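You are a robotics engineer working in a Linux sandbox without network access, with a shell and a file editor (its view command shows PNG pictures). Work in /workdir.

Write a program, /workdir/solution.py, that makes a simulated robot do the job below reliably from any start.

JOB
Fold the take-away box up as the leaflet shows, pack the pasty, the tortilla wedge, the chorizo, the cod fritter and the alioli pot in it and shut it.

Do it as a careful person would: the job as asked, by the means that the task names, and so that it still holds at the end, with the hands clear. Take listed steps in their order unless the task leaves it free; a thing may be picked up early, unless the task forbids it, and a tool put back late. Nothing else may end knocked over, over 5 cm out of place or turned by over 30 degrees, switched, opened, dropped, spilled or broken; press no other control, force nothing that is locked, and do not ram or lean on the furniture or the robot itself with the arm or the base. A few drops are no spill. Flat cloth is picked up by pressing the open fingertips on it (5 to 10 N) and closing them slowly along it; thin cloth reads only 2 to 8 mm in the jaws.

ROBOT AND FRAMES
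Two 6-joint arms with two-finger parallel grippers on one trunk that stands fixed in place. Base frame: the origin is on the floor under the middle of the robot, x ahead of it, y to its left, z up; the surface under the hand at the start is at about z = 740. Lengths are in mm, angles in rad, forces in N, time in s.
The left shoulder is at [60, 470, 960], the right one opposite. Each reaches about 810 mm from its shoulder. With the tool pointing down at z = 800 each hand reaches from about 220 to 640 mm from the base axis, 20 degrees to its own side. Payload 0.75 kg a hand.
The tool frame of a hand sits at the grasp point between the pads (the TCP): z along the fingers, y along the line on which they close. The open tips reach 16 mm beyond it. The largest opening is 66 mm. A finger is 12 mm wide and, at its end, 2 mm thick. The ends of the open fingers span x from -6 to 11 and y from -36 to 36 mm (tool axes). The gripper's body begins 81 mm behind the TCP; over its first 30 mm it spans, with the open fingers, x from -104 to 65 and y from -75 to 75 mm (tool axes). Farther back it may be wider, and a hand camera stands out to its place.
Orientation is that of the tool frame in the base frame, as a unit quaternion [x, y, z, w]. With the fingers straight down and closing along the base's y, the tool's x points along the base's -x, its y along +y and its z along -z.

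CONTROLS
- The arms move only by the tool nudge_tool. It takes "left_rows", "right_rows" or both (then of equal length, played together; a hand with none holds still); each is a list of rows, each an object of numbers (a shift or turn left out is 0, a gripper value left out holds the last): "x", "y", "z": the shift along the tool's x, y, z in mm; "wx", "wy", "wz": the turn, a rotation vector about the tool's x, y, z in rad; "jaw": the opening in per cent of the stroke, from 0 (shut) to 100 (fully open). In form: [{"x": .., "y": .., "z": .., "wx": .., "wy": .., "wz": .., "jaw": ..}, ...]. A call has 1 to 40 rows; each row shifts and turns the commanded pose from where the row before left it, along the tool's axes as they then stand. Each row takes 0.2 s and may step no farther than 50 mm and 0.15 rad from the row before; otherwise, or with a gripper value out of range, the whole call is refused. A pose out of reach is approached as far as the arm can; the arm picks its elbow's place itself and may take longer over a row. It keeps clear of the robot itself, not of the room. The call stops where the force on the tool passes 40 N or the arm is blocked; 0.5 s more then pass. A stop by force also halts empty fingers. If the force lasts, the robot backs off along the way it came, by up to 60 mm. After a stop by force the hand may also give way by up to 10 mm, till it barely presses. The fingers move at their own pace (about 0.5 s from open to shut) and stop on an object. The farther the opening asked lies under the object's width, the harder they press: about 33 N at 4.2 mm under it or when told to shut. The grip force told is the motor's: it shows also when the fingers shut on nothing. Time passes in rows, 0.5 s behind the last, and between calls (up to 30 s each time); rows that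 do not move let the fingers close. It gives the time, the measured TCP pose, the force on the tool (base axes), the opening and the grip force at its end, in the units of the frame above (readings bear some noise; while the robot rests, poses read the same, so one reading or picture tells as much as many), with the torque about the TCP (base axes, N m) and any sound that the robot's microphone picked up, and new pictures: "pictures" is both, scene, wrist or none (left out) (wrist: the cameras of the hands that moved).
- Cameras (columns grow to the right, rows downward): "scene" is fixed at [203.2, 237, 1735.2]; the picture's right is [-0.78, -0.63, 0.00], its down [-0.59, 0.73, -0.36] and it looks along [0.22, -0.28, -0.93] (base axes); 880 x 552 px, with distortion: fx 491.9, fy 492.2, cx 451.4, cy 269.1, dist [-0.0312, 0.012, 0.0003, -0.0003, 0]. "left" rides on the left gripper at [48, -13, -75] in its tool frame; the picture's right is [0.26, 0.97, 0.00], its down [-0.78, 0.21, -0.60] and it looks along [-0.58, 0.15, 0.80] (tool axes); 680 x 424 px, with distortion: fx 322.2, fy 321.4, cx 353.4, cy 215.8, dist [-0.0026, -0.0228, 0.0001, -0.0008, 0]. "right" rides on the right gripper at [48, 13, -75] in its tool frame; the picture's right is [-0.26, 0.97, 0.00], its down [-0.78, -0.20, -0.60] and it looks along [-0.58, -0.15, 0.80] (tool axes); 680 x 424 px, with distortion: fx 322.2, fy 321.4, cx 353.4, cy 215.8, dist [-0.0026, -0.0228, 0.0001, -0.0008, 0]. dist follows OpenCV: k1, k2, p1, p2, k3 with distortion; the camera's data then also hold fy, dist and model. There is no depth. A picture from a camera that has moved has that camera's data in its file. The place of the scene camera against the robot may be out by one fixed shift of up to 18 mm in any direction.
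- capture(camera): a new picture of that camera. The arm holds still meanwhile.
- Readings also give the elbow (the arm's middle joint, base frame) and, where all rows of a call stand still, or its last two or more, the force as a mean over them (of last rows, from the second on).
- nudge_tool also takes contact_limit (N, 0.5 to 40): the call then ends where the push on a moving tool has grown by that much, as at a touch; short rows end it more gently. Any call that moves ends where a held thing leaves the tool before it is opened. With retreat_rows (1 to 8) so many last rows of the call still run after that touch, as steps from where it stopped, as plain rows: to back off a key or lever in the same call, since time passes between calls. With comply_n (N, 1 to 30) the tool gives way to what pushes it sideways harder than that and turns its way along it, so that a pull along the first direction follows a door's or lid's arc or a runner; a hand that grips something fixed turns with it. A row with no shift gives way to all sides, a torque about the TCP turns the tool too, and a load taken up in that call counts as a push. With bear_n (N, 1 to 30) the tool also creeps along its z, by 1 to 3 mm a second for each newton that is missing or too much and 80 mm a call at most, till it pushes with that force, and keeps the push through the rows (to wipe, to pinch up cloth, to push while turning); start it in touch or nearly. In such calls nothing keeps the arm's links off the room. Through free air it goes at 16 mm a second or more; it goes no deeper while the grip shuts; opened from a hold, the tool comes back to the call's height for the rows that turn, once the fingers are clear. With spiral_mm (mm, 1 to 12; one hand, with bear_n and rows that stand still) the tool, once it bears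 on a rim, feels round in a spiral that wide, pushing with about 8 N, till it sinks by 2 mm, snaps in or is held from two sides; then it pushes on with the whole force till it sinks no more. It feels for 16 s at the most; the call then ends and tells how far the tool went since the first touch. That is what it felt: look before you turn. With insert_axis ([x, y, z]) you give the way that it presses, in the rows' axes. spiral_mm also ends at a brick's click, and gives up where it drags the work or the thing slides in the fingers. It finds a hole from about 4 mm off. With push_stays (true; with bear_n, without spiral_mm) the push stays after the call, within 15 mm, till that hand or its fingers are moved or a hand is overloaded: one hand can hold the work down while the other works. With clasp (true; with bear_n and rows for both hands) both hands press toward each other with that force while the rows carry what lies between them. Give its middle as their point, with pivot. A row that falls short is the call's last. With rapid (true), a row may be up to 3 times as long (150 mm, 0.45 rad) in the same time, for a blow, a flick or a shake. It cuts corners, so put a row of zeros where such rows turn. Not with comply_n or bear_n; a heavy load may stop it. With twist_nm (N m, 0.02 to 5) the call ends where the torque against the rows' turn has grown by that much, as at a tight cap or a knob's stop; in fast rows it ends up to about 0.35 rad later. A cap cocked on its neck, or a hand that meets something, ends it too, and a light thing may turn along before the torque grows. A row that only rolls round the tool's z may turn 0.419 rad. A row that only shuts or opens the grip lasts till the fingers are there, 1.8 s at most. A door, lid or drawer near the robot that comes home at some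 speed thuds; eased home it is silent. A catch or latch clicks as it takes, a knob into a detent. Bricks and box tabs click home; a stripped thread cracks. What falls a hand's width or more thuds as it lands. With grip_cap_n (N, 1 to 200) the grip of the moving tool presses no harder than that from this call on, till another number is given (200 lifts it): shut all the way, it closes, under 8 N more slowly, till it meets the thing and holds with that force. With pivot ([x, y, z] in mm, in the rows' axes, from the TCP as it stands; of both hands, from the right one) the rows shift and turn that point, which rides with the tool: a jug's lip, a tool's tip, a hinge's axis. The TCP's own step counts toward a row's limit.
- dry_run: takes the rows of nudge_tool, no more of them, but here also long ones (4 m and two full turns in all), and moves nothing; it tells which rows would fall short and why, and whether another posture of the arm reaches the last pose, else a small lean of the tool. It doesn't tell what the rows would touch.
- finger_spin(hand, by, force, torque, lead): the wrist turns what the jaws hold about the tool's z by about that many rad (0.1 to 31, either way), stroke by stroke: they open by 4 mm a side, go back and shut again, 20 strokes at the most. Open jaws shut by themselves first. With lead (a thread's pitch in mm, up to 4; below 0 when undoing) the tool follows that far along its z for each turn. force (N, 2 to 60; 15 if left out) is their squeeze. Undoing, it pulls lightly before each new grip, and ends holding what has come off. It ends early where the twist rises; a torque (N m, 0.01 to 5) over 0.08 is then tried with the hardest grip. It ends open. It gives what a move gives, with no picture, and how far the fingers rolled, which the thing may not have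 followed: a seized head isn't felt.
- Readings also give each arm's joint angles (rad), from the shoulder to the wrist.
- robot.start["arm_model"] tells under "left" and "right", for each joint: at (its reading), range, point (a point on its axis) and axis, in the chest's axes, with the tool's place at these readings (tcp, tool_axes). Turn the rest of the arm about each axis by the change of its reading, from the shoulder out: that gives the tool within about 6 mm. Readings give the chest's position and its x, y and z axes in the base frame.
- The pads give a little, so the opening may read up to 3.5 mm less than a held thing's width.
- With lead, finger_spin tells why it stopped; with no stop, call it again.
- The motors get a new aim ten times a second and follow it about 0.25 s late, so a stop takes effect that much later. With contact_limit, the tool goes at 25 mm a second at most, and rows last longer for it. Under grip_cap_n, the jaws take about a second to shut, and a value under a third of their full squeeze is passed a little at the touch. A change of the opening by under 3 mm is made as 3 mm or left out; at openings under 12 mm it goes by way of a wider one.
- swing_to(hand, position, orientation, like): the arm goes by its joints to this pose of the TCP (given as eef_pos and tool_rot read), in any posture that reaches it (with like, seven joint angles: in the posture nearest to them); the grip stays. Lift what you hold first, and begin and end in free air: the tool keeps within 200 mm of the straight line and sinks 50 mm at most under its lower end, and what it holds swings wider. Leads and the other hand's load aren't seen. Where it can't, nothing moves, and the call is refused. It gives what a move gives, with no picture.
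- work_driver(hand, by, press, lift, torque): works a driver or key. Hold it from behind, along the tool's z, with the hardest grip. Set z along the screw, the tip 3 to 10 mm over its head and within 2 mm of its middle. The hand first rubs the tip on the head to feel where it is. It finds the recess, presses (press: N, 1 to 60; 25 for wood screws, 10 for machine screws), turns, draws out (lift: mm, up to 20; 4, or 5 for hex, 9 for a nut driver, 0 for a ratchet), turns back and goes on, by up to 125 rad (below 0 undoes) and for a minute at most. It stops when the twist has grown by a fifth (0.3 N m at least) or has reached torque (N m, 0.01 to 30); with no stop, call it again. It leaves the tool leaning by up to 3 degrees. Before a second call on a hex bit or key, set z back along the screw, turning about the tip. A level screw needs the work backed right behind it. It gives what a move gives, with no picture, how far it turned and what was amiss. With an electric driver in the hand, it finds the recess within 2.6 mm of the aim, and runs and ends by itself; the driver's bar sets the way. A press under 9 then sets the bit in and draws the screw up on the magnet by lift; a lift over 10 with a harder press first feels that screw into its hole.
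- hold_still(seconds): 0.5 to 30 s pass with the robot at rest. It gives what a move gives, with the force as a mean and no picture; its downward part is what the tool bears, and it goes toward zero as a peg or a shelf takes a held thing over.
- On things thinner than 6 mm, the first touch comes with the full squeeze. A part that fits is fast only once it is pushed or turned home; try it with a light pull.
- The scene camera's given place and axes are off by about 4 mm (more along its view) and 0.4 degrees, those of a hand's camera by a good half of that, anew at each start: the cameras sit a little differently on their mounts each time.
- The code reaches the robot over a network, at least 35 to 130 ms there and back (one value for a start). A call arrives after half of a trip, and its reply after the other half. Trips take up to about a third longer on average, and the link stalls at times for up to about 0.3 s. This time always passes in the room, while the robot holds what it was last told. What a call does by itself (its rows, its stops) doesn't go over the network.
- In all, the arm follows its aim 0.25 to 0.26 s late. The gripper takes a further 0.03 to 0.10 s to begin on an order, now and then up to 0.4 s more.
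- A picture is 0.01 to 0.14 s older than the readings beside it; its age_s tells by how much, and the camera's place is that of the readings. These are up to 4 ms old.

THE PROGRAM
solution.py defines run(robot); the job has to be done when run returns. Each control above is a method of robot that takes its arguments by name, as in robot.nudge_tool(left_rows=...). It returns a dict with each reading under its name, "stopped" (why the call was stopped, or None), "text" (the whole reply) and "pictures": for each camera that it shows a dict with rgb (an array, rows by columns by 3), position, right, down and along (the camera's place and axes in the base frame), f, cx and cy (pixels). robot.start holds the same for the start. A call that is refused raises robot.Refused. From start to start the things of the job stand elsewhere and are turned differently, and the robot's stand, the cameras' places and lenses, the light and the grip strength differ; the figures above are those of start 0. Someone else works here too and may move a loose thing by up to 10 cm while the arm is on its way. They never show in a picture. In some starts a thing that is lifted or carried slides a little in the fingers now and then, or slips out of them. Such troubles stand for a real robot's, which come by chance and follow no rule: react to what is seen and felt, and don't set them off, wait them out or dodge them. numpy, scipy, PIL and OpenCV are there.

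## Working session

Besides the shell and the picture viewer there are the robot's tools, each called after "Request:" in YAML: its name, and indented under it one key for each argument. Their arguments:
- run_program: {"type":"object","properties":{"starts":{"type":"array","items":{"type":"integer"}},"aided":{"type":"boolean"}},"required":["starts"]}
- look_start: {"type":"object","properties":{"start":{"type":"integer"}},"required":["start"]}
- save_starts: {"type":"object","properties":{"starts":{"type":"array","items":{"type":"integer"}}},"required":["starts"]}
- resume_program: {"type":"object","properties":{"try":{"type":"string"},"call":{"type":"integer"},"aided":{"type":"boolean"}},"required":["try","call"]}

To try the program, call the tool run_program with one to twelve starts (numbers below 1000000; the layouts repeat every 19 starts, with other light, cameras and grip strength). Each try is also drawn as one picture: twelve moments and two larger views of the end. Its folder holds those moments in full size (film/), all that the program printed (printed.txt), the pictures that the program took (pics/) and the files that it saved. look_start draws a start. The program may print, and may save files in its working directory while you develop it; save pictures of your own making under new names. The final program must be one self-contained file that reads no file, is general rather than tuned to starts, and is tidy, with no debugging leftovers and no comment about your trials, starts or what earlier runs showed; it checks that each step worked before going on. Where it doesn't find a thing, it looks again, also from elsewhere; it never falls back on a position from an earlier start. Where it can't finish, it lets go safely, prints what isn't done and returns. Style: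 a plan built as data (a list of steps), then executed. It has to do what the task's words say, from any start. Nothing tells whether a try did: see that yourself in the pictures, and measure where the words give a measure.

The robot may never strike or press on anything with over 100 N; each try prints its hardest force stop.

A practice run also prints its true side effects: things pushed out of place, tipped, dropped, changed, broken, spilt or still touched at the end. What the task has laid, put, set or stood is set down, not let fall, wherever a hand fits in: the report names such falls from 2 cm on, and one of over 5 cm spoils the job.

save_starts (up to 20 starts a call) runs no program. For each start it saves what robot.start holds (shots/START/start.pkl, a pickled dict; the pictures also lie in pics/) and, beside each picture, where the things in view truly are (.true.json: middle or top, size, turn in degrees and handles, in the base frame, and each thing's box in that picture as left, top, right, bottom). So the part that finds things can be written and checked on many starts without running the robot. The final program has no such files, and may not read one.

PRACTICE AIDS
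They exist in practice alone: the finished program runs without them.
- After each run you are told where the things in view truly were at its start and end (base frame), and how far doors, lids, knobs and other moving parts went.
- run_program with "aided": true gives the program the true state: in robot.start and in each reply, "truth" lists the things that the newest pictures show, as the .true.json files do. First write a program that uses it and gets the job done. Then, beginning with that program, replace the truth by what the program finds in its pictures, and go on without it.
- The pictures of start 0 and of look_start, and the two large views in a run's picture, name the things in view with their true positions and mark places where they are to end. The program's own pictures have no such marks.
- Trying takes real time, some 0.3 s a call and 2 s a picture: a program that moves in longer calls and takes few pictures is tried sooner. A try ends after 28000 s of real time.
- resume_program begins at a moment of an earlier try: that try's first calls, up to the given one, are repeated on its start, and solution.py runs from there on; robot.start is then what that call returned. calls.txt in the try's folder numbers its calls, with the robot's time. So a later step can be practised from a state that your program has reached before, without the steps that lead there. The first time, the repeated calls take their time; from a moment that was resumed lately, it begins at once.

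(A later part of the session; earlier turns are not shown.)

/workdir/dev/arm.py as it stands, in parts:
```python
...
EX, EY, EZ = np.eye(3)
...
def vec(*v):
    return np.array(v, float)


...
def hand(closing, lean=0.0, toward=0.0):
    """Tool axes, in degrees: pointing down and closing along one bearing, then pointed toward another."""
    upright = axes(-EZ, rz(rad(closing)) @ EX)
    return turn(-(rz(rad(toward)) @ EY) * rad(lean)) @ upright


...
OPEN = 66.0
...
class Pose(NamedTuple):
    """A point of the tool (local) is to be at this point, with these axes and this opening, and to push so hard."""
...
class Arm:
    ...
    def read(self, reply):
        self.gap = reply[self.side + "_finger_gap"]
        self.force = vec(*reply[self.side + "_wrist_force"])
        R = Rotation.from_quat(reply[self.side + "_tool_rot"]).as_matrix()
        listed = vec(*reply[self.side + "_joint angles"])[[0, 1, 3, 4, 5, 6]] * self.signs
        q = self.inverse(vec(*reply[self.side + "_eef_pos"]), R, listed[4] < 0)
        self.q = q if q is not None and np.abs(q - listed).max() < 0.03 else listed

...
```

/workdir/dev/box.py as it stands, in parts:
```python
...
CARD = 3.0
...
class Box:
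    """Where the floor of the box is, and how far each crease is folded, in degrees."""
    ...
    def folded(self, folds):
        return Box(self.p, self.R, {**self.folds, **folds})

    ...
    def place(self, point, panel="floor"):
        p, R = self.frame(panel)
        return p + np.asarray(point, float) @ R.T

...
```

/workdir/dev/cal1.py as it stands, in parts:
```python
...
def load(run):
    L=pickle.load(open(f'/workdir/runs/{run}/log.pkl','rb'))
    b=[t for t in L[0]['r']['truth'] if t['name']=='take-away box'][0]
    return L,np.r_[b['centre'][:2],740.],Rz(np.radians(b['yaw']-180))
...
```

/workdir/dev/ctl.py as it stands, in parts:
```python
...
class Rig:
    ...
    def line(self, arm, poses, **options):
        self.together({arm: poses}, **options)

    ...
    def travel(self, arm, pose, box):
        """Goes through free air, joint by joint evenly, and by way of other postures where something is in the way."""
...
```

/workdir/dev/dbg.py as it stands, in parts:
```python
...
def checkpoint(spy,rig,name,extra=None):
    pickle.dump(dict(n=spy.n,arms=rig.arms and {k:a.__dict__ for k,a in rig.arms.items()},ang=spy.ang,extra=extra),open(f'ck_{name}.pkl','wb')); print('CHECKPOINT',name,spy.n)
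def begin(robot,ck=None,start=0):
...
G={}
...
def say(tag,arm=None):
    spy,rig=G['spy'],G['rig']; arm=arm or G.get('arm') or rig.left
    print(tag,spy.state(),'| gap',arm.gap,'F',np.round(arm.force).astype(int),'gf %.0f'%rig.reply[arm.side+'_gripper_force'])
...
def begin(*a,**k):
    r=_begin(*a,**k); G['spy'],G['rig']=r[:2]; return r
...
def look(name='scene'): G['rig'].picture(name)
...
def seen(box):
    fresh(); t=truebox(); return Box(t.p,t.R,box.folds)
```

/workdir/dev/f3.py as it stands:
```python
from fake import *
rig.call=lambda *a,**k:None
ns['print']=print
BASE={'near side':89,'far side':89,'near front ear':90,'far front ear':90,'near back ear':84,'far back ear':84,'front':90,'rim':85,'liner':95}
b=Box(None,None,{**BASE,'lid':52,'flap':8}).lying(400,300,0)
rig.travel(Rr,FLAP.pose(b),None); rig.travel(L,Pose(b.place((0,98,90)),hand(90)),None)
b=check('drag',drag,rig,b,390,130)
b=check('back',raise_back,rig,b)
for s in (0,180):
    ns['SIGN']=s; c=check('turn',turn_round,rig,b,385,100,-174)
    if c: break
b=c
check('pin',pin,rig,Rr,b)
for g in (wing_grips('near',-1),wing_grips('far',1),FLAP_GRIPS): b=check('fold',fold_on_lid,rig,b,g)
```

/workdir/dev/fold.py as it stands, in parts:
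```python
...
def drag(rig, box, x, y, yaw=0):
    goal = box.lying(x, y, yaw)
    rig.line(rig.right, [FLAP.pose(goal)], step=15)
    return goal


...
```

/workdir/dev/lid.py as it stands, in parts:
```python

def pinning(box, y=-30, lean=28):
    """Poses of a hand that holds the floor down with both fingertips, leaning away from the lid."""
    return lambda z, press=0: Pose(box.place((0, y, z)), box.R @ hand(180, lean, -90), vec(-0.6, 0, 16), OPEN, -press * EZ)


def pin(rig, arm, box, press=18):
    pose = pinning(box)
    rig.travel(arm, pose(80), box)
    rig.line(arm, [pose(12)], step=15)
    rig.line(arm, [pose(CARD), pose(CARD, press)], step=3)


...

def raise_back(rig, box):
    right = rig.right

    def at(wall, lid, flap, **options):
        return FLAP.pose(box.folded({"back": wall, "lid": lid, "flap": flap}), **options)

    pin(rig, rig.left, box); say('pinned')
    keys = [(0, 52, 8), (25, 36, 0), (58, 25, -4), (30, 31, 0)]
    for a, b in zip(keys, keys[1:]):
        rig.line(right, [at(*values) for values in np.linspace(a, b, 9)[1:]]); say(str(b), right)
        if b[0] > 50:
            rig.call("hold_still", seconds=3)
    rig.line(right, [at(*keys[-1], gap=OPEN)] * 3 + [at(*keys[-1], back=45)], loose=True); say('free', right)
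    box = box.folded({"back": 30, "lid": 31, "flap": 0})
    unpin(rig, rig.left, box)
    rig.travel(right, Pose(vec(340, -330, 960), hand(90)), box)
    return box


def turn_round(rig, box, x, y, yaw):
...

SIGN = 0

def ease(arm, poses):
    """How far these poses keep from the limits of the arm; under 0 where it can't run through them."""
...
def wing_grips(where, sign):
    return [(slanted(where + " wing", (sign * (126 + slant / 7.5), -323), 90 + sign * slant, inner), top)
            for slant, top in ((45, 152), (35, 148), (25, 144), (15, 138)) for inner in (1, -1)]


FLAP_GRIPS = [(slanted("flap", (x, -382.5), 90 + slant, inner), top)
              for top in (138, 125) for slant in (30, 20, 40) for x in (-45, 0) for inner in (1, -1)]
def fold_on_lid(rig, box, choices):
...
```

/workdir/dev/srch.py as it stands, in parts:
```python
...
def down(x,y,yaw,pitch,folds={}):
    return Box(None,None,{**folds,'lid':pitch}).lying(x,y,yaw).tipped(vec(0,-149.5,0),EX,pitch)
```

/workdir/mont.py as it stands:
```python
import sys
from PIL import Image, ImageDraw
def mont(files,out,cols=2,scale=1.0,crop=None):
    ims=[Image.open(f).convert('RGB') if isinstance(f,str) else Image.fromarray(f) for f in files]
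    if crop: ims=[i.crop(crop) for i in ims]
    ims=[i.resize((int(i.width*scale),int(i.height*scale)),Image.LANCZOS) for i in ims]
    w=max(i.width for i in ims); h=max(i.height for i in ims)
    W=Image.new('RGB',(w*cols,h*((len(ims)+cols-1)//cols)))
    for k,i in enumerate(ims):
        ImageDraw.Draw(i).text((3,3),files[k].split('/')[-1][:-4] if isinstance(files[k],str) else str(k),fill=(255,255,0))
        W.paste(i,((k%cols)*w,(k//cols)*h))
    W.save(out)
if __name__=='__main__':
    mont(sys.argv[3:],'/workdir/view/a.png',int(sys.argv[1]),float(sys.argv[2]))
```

```bash
cd /workdir/dev; python3 - <<'E'
s=open('lid.py').read()
a=s.index("def pinning"); b=s.index("def raise_back")
s=s[:a]+'''def pin(rig, arm, box, y, lean=28, press=18):
    """Holds the floor down with both fingertips, leaning away from the lid."""

    def pose(closing, z, force=0):
        R = box.R @ hand(closing, lean, -90)
        return Pose(box.place((0, y, z)), R, vec(-0.6 if R[2, 0] > 0 else 8.9, 0, 16), OPEN, -force * EZ)

    closing = max((0, 180), key=lambda c: ease(arm, [pose(c, 0), pose(c, 0)]))
    rig.travel(arm, pose(closing, 80), box)
    rig.line(arm, [pose(closing, 12)], step=15)
    rig.line(arm, [pose(closing, CARD), pose(closing, CARD, press)], step=3)


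def unpin(rig, arm):
    p, R = arm.pose(arm.aim)
    rig.line(arm, [Pose(p + up * EZ, R, np.zeros(3)) for up in (0, 8, 85)], step=15)


'''+s[b:]
s=s.replace("pin(rig, rig.left, box);","pin(rig, rig.left, box, -30);").replace("unpin(rig, rig.left, box)","unpin(rig, rig.left)").replace("SIGN = 0","SIGN = 180")
open('lid.py','w').write(s)
s=open('f3.py').read().replace("pin,rig,Rr,b)","pin,rig,Rr,b,35)").replace("(0,180)","(180,)").replace("390,130","385,140")
open('f3.py','w').write(s)
E
../build.sh arm.py ctl.py box.py fold.py lid.py; python3 f3.py | grep -v Grip
cat > e10.py <<'E'
def seen_lid(b):
    b=seen(b); a=G['spy'].ang; return b.folded({'back':a['back'],'lid':a['lid']})
def run(robot):
    spy,rig,f=begin(robot,ck='063_start0/ck_home.pkl'); L,R=rig.left,rig.right
    G['hide']=('earNb','earFb','earFf','earNf','top','inner','front','sideN','sideF')
    try:
        b=seen(Box(None,None,{**f,'near side':89,'far side':89}))
        b=seen(drag(rig,b,385,140))
        b=seen_lid(raise_back(rig,b)); say('back')
        b=seen_lid(turn_round(rig,b,385,100,-174)); say('turned'); look()
        pin(rig,R,b,35); b=seen_lid(b)
        checkpoint(spy,rig,'turned',b.folds)
        for g in (wing_grips('near',-1),wing_grips('far',1),FLAP_GRIPS): b=seen_lid(fold_on_lid(rig,b,g))
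        unpin(rig,R); look()
        checkpoint(spy,rig,'wings',b.folds)
    except Trouble as e: print(e)
    finally: pickle.dump(spy.log,open('log.pkl','wb'))
E
../build.sh arm.py ctl.py box.py fold.py lid.py dbg.py e10.py
```

```text
drag right jump 0.08 table 211 stand 154 reach 523 q4 0.85 lim 0.62 xmax 422 rows 11
back left jump 0.07 table 62 stand 140 reach 433 q4 0.52 lim 0.59 xmax 449 rows 46
back right jump 0.17 table 216 stand 154 reach 581 q4 0.86 lim 0.55 xmax 406 rows 42
turn left jump 0.07 table 121 stand 35 reach 581 q4 0.70 lim 0.17 xmax 513 rows 116
pin right jump 0.05 table 40 stand 146 reach 554 q4 0.79 lim 0.22 xmax 442 rows 45
fold left jump 0.09 table 164 stand 104 reach 575 q4 0.50 lim 0.18 xmax 581 rows 86
fold left jump 0.13 table 144 stand 51 reach 515 q4 0.74 lim 0.21 xmax 422 rows 127
fold left jump 0.25 table 76 stand 140 reach 445 q4 0.47 lim 0.14 xmax 433 rows 77
```

Request:
resume_program:
  try: "063_start0"
  call: 131
  aided: true

```text
start 0: the program ran to its end; ended at 494 s after 52 calls; force stops 0; side effects: none; picture: runs/064_start0/film.png
truly, at the start (base frame, mm): take-away box middle [458.0, 229.0, 741.0], turned 180.0 degrees; pasty middle [328.0, -305.0, 754.0], turned -86.0 degrees; take-away box inside top [458.0, 227.0, 743.0], turned 180.0 degrees; tortilla wedge middle [390.0, -305.0, 757.0], turned -90.0 degrees; chorizo middle [452.0, -305.0, 756.0], turned -96.0 degrees; cod fritter middle [510.0, -305.0, 758.0], turned -82.0 degrees; alioli pot middle [572.0, -305.0, 759.0], turned -90.0 degrees; black order tray middle [450.0, -305.0, 746.0], turned -90.0 degrees; take-away box right back ear middle [338.0, 104.0, 741.0], turned to 0.0 degrees (shut 90.0, open 0.0); take-away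 box right lid wing middle [347.0, -20.0, 741.0], turned to 0.0 degrees (shut 90.0, open 0.0); take-away box lid flap middle [458.0, -133.0, 741.0], turned to 0.0 degrees (shut 90.0, open 0.0); take-away box back wall middle [458.0, 103.0, 741.0], turned to -0.0 degrees (shut 90.0, open 0.0); take-away box lid middle [458.0, -17.0, 741.0], turned to 0.0 degrees (shut 90.0, open 0.0); take-away box right side middle [338.0, 229.0, 741.0], turned to 0.0 degrees (shut 90.0, open 0.0); take-away box left lid wing middle [569.0, -21.0, 741.0], turned to 0.0 degrees (shut 90.0, open 0.0); take-away box left back ear middle [578.0, 104.0, 741.0], turned to 0.0 degrees (shut 90.0, open 0.0)
truly, at the end (base frame, mm): take-away box middle [391.0, 96.0, 741.0], turned 5.0 degrees; pasty middle [328.0, -305.0, 754.0], turned -86.0 degrees; take-away box inside top [391.0, 98.0, 743.0], turned 5.0 degrees; chorizo middle [452.0, -305.0, 756.0], turned -96.0 degrees; cod fritter middle [510.0, -305.0, 758.0], turned -82.0 degrees; alioli pot middle [572.0, -305.0, 759.0], turned -90.0 degrees; take-away box wall top middle [399.0, -2.0, 790.0], turned to 80.9 degrees (shut 90.0, open 0.0); take-away box inner wall middle [399.0, 2.0, 767.0], turned to 98.1 degrees (shut 90.0, open 0.0); take-away box front wall middle [400.0, -5.0, 766.0], turned to 89.5 degrees (shut 90.0, open 0.0); take-away box right side middle [488.0, 104.0, 766.0], turned to 88.7 degrees (shut 90.0, open 0.0); take-away box left side middle [294.0, 88.0, 766.0], turned to 88.9 degrees (shut 90.0, open 0.0); take-away box right lid wing middle [467.0, 327.0, 821.0], turned to 79.8 degrees (shut 90.0, open 0.0); take-away box lid middle [372.0, 326.0, 804.0], turned to 17.7 degrees (shut 90.0, open 0.0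); take-away box right back ear middle [453.0, 202.0, 766.0], turned to 86.6 degrees (shut 90.0, open 0.0); take-away box left back ear middle [313.0, 191.0, 766.0], turned to 84.5 degrees (shut 90.0, open 0.0); take-away box left lid wing middle [276.0, 311.0, 821.0], turned to 74.2 degrees (shut 90.0, open 0.0)
truly, parts that move: take-away box right back ear turns from 90 (shut) to 0 (open) degrees: 0 at the start, 0 to 86.7 on the way, 86.6 at the end; take-away box right lid wing turns from 90 (shut) to 0 (open) degrees: 0 at the start, 0 to 140.1 on the way, 79.8 at the end; take-away box lid flap turns from 90 (shut) to 0 (open) degrees: 0 at the start, -18.4 to 134.4 on the way, 76.3 at the end; take-away box back wall turns from 90 (shut) to 0 (open) degrees: -0 at the start, -0 to 51.9 on the way, 18.8 at the end; take-away box lid turns from 90 (shut) to 0 (open) degrees: 0 at the start, 0 to 48.7 on the way, 17.7 at the end; take-away box right side turns from 90 (shut) to 0 (open) degrees: 0 at the start, 0 to 88.7 on the way, 88.7 at the end; take-away box left lid wing turns from 90 (shut) to 0 (open) degrees: 0 at the start, -0.2 to 131.6 on the way, 74.2 at the end; take-away box left back ear turns from 90 (shut) to 0 (open) degrees: 0 at the start, 0 to 86.1 on the way, 84.5 at the end
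pinned #137 box [395, 141, 741] y179 t0 flap=8 back=10 lid=40 | gap 65.5 F [ 2 -2 15] gf 0
(25, 36, 0) #138 box [396, 141, 741] y180 t0 back=22 lid=40 | gap 1.7 F [-9 -4 -5] gf 32
(58, 25, -4) #139 box [396, 141, 741] y180 t0 flap=-5 back=52 lid=33 | gap 1.7 F [-12 -14 -10] gf 33
(30, 31, 0) #141 box [396, 141, 741] y180 t0 back=30 lid=32 | gap 1.7 F [ 5  7 -1] gf 34
free #142 box [396, 141, 741] y180 t0 back=17 | gap 65.5 F [ 1  1 -4] gf 0
back #145 box [396, 141, 741] y180 t0 back=17 | gap 65.8 F [ 1 -1 -4] gf 0
shut #149 box [399, 141, 741] y180 t0 back=17 | gap 2.0 F [ 5 -4  7] gf 33
turned #151 box [389, 98, 743] y6 t1 back=19 | gap 1.7 F [ 6 -9 -5] gf 33
free #152 box [389, 98, 741] y6 t0 back=19 lid=23 | gap 39.8 F [ 0  0 -6] gf 0
turned #153 box [389, 98, 741] y6 t0 back=19 lid=23 | gap 39.8 F [-1 -2 -5] gf 0
CHECKPOINT turned 158
Grip(panel='near wing', spot=(np.float64(-119.61311331329725), np.float64(-302.15492089815706)), bearing=65, inner=1) 144 1.0
shut #162 box [389, 97, 741] y6 t0 lid=23 | gap 2.0 F [11  1  0] gf 33
over #163 box [389, 97, 741] y5 t0 wingN=140 flap=-15 lid=24 | gap 2.0 F [ 7  0 -4] gf 33
free #165 box [389, 97, 741] y5 t0 wingN=80 flap=-4 lid=21 | gap 29.7 F [ 1  0 -6] gf 0
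Grip(panel='far wing', spot=(np.float64(122.04716196264202), np.float64(-300.78370599535145)), bearing=105, inner=-1) 138 1.0
shut #170 box [389, 97, 741] y5 t0 flap=-4 lid=22 | gap 1.7 F [0 5 3] gf 33
over #171 box [391, 97, 741] y5 t0 flap=-18 lid=14 wingF=130 | gap 2.2 F [-12   6   2] gf 33
free #173 box [391, 96, 741] y5 t0 flap=-7 wingF=74 | gap 29.7 F [-1  0 -5] gf 0
Grip(panel='flap', spot=(np.float64(-52.86646329649038), np.float64(-360.8870697219241)), bearing=110, inner=-1) 138 1.0
shut #177 box [391, 96, 741] y5 t0 wingN=80 flap=-2 lid=17 | gap 1.7 F [0 0 3] gf 33
over #178 box [391, 96, 741] y5 t0 wingN=80 flap=134 lid=18 | gap 2.0 F [-3  2  2] gf 33
free #180 box [391, 96, 741] y5 t0 wingN=80 flap=76 lid=18 | gap 29.7 F [ 0  0 -5] gf 0
CHECKPOINT wings 183
```

```bash
cd /workdir
python3 - <<'E'
import pickle,json,glob,numpy as np
for s in range(19):
    j=json.load(open(glob.glob(f'shots/{s}/pics/*scene.true.json')[0])); ts=j if isinstance(j,list) else j['things']
    d={t['name']:t for t in ts}; tr=d['black order tray']
    if s==0:
        for n in ('pasty','tortilla wedge','chorizo','cod fritter','alioli pot','black order tray'): print({k:v for k,v in d[n].items() if k!='box'})
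    print(s,tr['centre'][:2],tr['yaw'],[(n[:3],*np.subtract(d[n]['centre'][:2],tr['centre'][:2]).astype(int).tolist(),int(d[n]['yaw'])) for n in ('pasty','tortilla wedge','chorizo','cod fritter','alioli pot') if n in d], {tuple(d[n]['size']) for n in ('pasty',) if n in d})
E
python3 mont.py 3 0.65 shots/0/pics/*right.png shots/3/pics/*right.png shots/7/pics/*right.png shots/11/pics/*right.png shots/13/pics/*right.png shots/16/pics/*right.png
```

```text
{'name': 'pasty', 'centre': [328.0, -305.0, 754.0], 'size': [72.0, 39.0, 20.0], 'yaw': -86.0, 'tilt': 0, 'foot_top_z': [744.0, 764.0]}
{'name': 'tortilla wedge', 'centre': [390.0, -305.0, 757.0], 'size': [79.0, 40.0, 26.0], 'yaw': -90.0, 'tilt': 0, 'foot_top_z': [744.0, 770.0]}
{'name': 'chorizo', 'centre': [452.0, -305.0, 756.0], 'size': [80.0, 27.0, 24.0], 'yaw': -96.0, 'tilt': 0, 'foot_top_z': [744.0, 768.0]}
{'name': 'cod fritter', 'centre': [510.0, -305.0, 758.0], 'size': [56.0, 41.0, 28.0], 'yaw': -82.0, 'tilt': 0, 'foot_top_z': [744.0, 772.0]}
{'name': 'alioli pot', 'centre': [572.0, -305.0, 759.0], 'size': [49.0, 49.0, 31.0], 'yaw': -90.0, 'tilt': 0, 'foot_top_z': [744.0, 775.0]}
{'name': 'black order tray', 'centre': [450.0, -305.0, 746.0], 'size': [130.0, 320.0, 12.0], 'yaw': -90.0, 'tilt': 0, 'foot_top_z': [740.0, 752.0]}
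0 [450.0, -305.0] -90.0 [('pas', -122, 0, -86), ('tor', -60, 0, -90), ('cho', 2, 0, -96), ('cod', 60, 0, -82), ('ali', 122, 0, -90)] {(72.0, 39.0, 20.0)}
1 [500.0, -255.0] -90.0 [('pas', -122, 0, -86), ('tor', -60, 0, -90), ('cho', 2, 0, -96), ('cod', 60, 0, -82), ('ali', 122, 0, -90)] {(72.0, 39.0, 20.0)}
2 [500.0, -205.0] -90.0 [('pas', -122, 0, -86), ('tor', -60, 0, -90), ('cho', 2, 0, -96), ('cod', 60, 0, -82), ('ali', 122, 0, -90)] {(72.0, 39.0, 20.0)}
3 [500.0, -255.0] -90.0 [('pas', -122, 0, -86), ('tor', -60, 0, -90), ('cho', 2, 0, -96), ('cod', 60, 0, -82), ('ali', 122, 0, -90)] {(72.0, 39.0, 20.0)}
4 [450.0, -205.0] -90.0 [('pas', -122, 0, -86), ('tor', -60, 0, -90), ('cho', 2, 0, -96), ('cod', 60, 0, -82), ('ali', 122, 0, -90)] {(72.0, 39.0, 20.0)}
5 [400.0, -255.0] -90.0 [('pas', -122, 0, -86), ('tor', -60, 0, -90), ('cho', 2, 0, -96), ('cod', 60, 0, -82), ('ali', 122, 0, -90)] {(72.0, 39.0, 20.0)}
6 [500.0, -255.0] -90.0 [('pas', -122, 0, -86), ('tor', -60, 0, -90), ('cho', 2, 0, -96), ('cod', 60, 0, -82), ('ali', 122, 0, -90)] {(72.0, 39.0, 20.0)}
7 [450.0, -305.0] -90.0 [('pas', -122, 0, -86), ('tor', -60, 0, -90), ('cho', 2, 0, -96), ('cod', 60, 0, -82), ('ali', 122, 0, -90)] {(72.0, 39.0, 20.0)}
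8 [400.0, -255.0] -90.0 [('pas', -122, 0, -86), ('tor', -60, 0, -90), ('cho', 2, 0, -96), ('cod', 60, 0, -82), ('ali', 122, 0, -90)] {(72.0, 39.0, 20.0)}
9 [500.0, -205.0] -90.0 [('pas', -122, 0, -86), ('tor', -60, 0, -90), ('cho', 2, 0, -96), ('cod', 60, 0, -82), ('ali', 122, 0, -90)] {(72.0, 39.0, 20.0)}
10 [450.0, -205.0] -90.0 [('pas', -122, 0, -86), ('tor', -60, 0, -90), ('cho', 2, 0, -96), ('cod', 60, 0, -82), ('ali', 122, 0, -90)] {(72.0, 39.0, 20.0)}
11 [450.0, -305.0] -90.0 [('pas', -122, 0, -86), ('tor', -60, 0, -90), ('cho', 2, 0, -96), ('cod', 60, 0, -82), ('ali', 122, 0, -90)] {(72.0, 39.0, 20.0)}
12 [450.0, -255.0] -90.0 [('pas', -122, 0, -86), ('tor', -60, 0, -90), ('cho', 2, 0, -96), ('cod', 60, 0, -82), ('ali', 122, 0, -90)] {(72.0, 39.0, 20.0)}
13 [450.0, -155.0] -90.0 [('pas', -122, 0, -86), ('tor', -60, 0, -90), ('cho', 2, 0, -96), ('cod', 60, 0, -82), ('ali', 122, 0, -90)] {(72.0, 39.0, 20.0)}
14 [400.0, -205.0] -90.0 [('pas', -122, 0, -86), ('tor', -60, 0, -90), ('cho', 2, 0, -96), ('cod', 60, 0, -82), ('ali', 122, 0, -90)] {(72.0, 39.0, 20.0)}
15 [500.0, -305.0] -90.0 [('pas', -122, 0, -86), ('tor', -60, 0, -90), ('cho', 2, 0, -96), ('cod', 60, 0, -82), ('ali', 122, 0, -90)] {(72.0, 39.0, 20.0)}
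16 [400.0, -305.0] -90.0 [('pas', -122, 0, -86), ('tor', -60, 0, -90), ('cho', 2, 0, -96), ('cod', 60, 0, -82), ('ali', 122, 0, -90)] {(72.0, 39.0, 20.0)}
17 [450.0, -305.0] -90.0 [('pas', -122, 0, -86), ('tor', -60, 0, -90), ('cho', 2, 0, -96), ('cod', 60, 0, -82), ('ali', 122, 0, -90)] {(72.0, 39.0, 20.0)}
18 [450.0, -255.0] -90.0 [('pas', -122, 0, -86), ('tor', -60, 0, -90), ('cho', 2, 0, -96), ('cod', 60, 0, -82), ('ali', 122, 0, -90)] {(72.0, 39.0, 20.0)}
```

View /workdir/view/a.png

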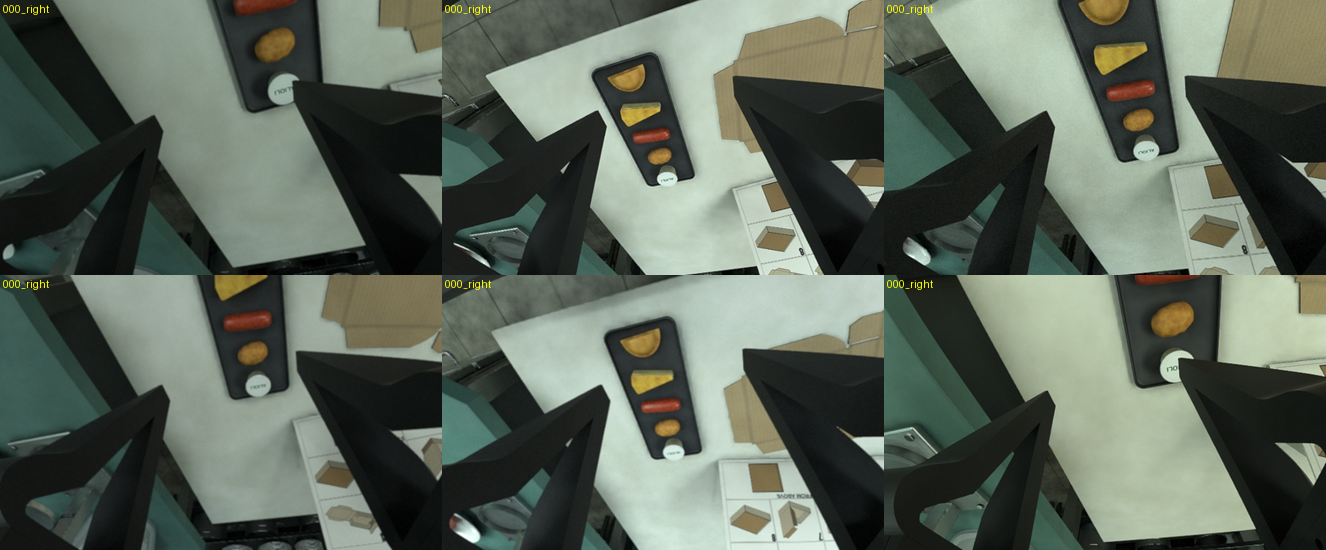

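```bash
cd /workdir; wc -l dev/*.py; cat build.sh
```

```text
   232 dev/arm.py
    91 dev/box.py
    68 dev/cal1.py
    40 dev/cal2.py
    30 dev/cal3.py
   137 dev/ctl.py
    59 dev/dbg.py
    20 dev/e1.py
    17 dev/e10.py
    20 dev/e2.py
    30 dev/e3.py
    36 dev/e4.py
    31 dev/e5.py
    21 dev/e6.py
    26 dev/e7.py
    29 dev/e8.py
    22 dev/e9.py
    26 dev/e_cal.py
    20 dev/e_servo.py
    31 dev/e_shape.py
     9 dev/f1.py
    24 dev/f2.py
    14 dev/f3.py
    31 dev/fake.py
   243 dev/fold.py
   132 dev/fold_old.py
    70 dev/kin.py
    12 dev/lg.py
   104 dev/lid.py
    18 dev/s1.py
    34 dev/s2.py
    25 dev/s3.py
    21 dev/s4.py
    24 dev/s5.py
    24 dev/servo.py
    28 dev/servo2.py
     6 dev/shp.py
    40 dev/srch.py
    38 dev/tips.py
  1883 total
#!/bin/bash
cd /workdir/dev; cat "$@" | grep -v "^from \(kin\|vis\|box\|lib\) import" > ../solution.py
```

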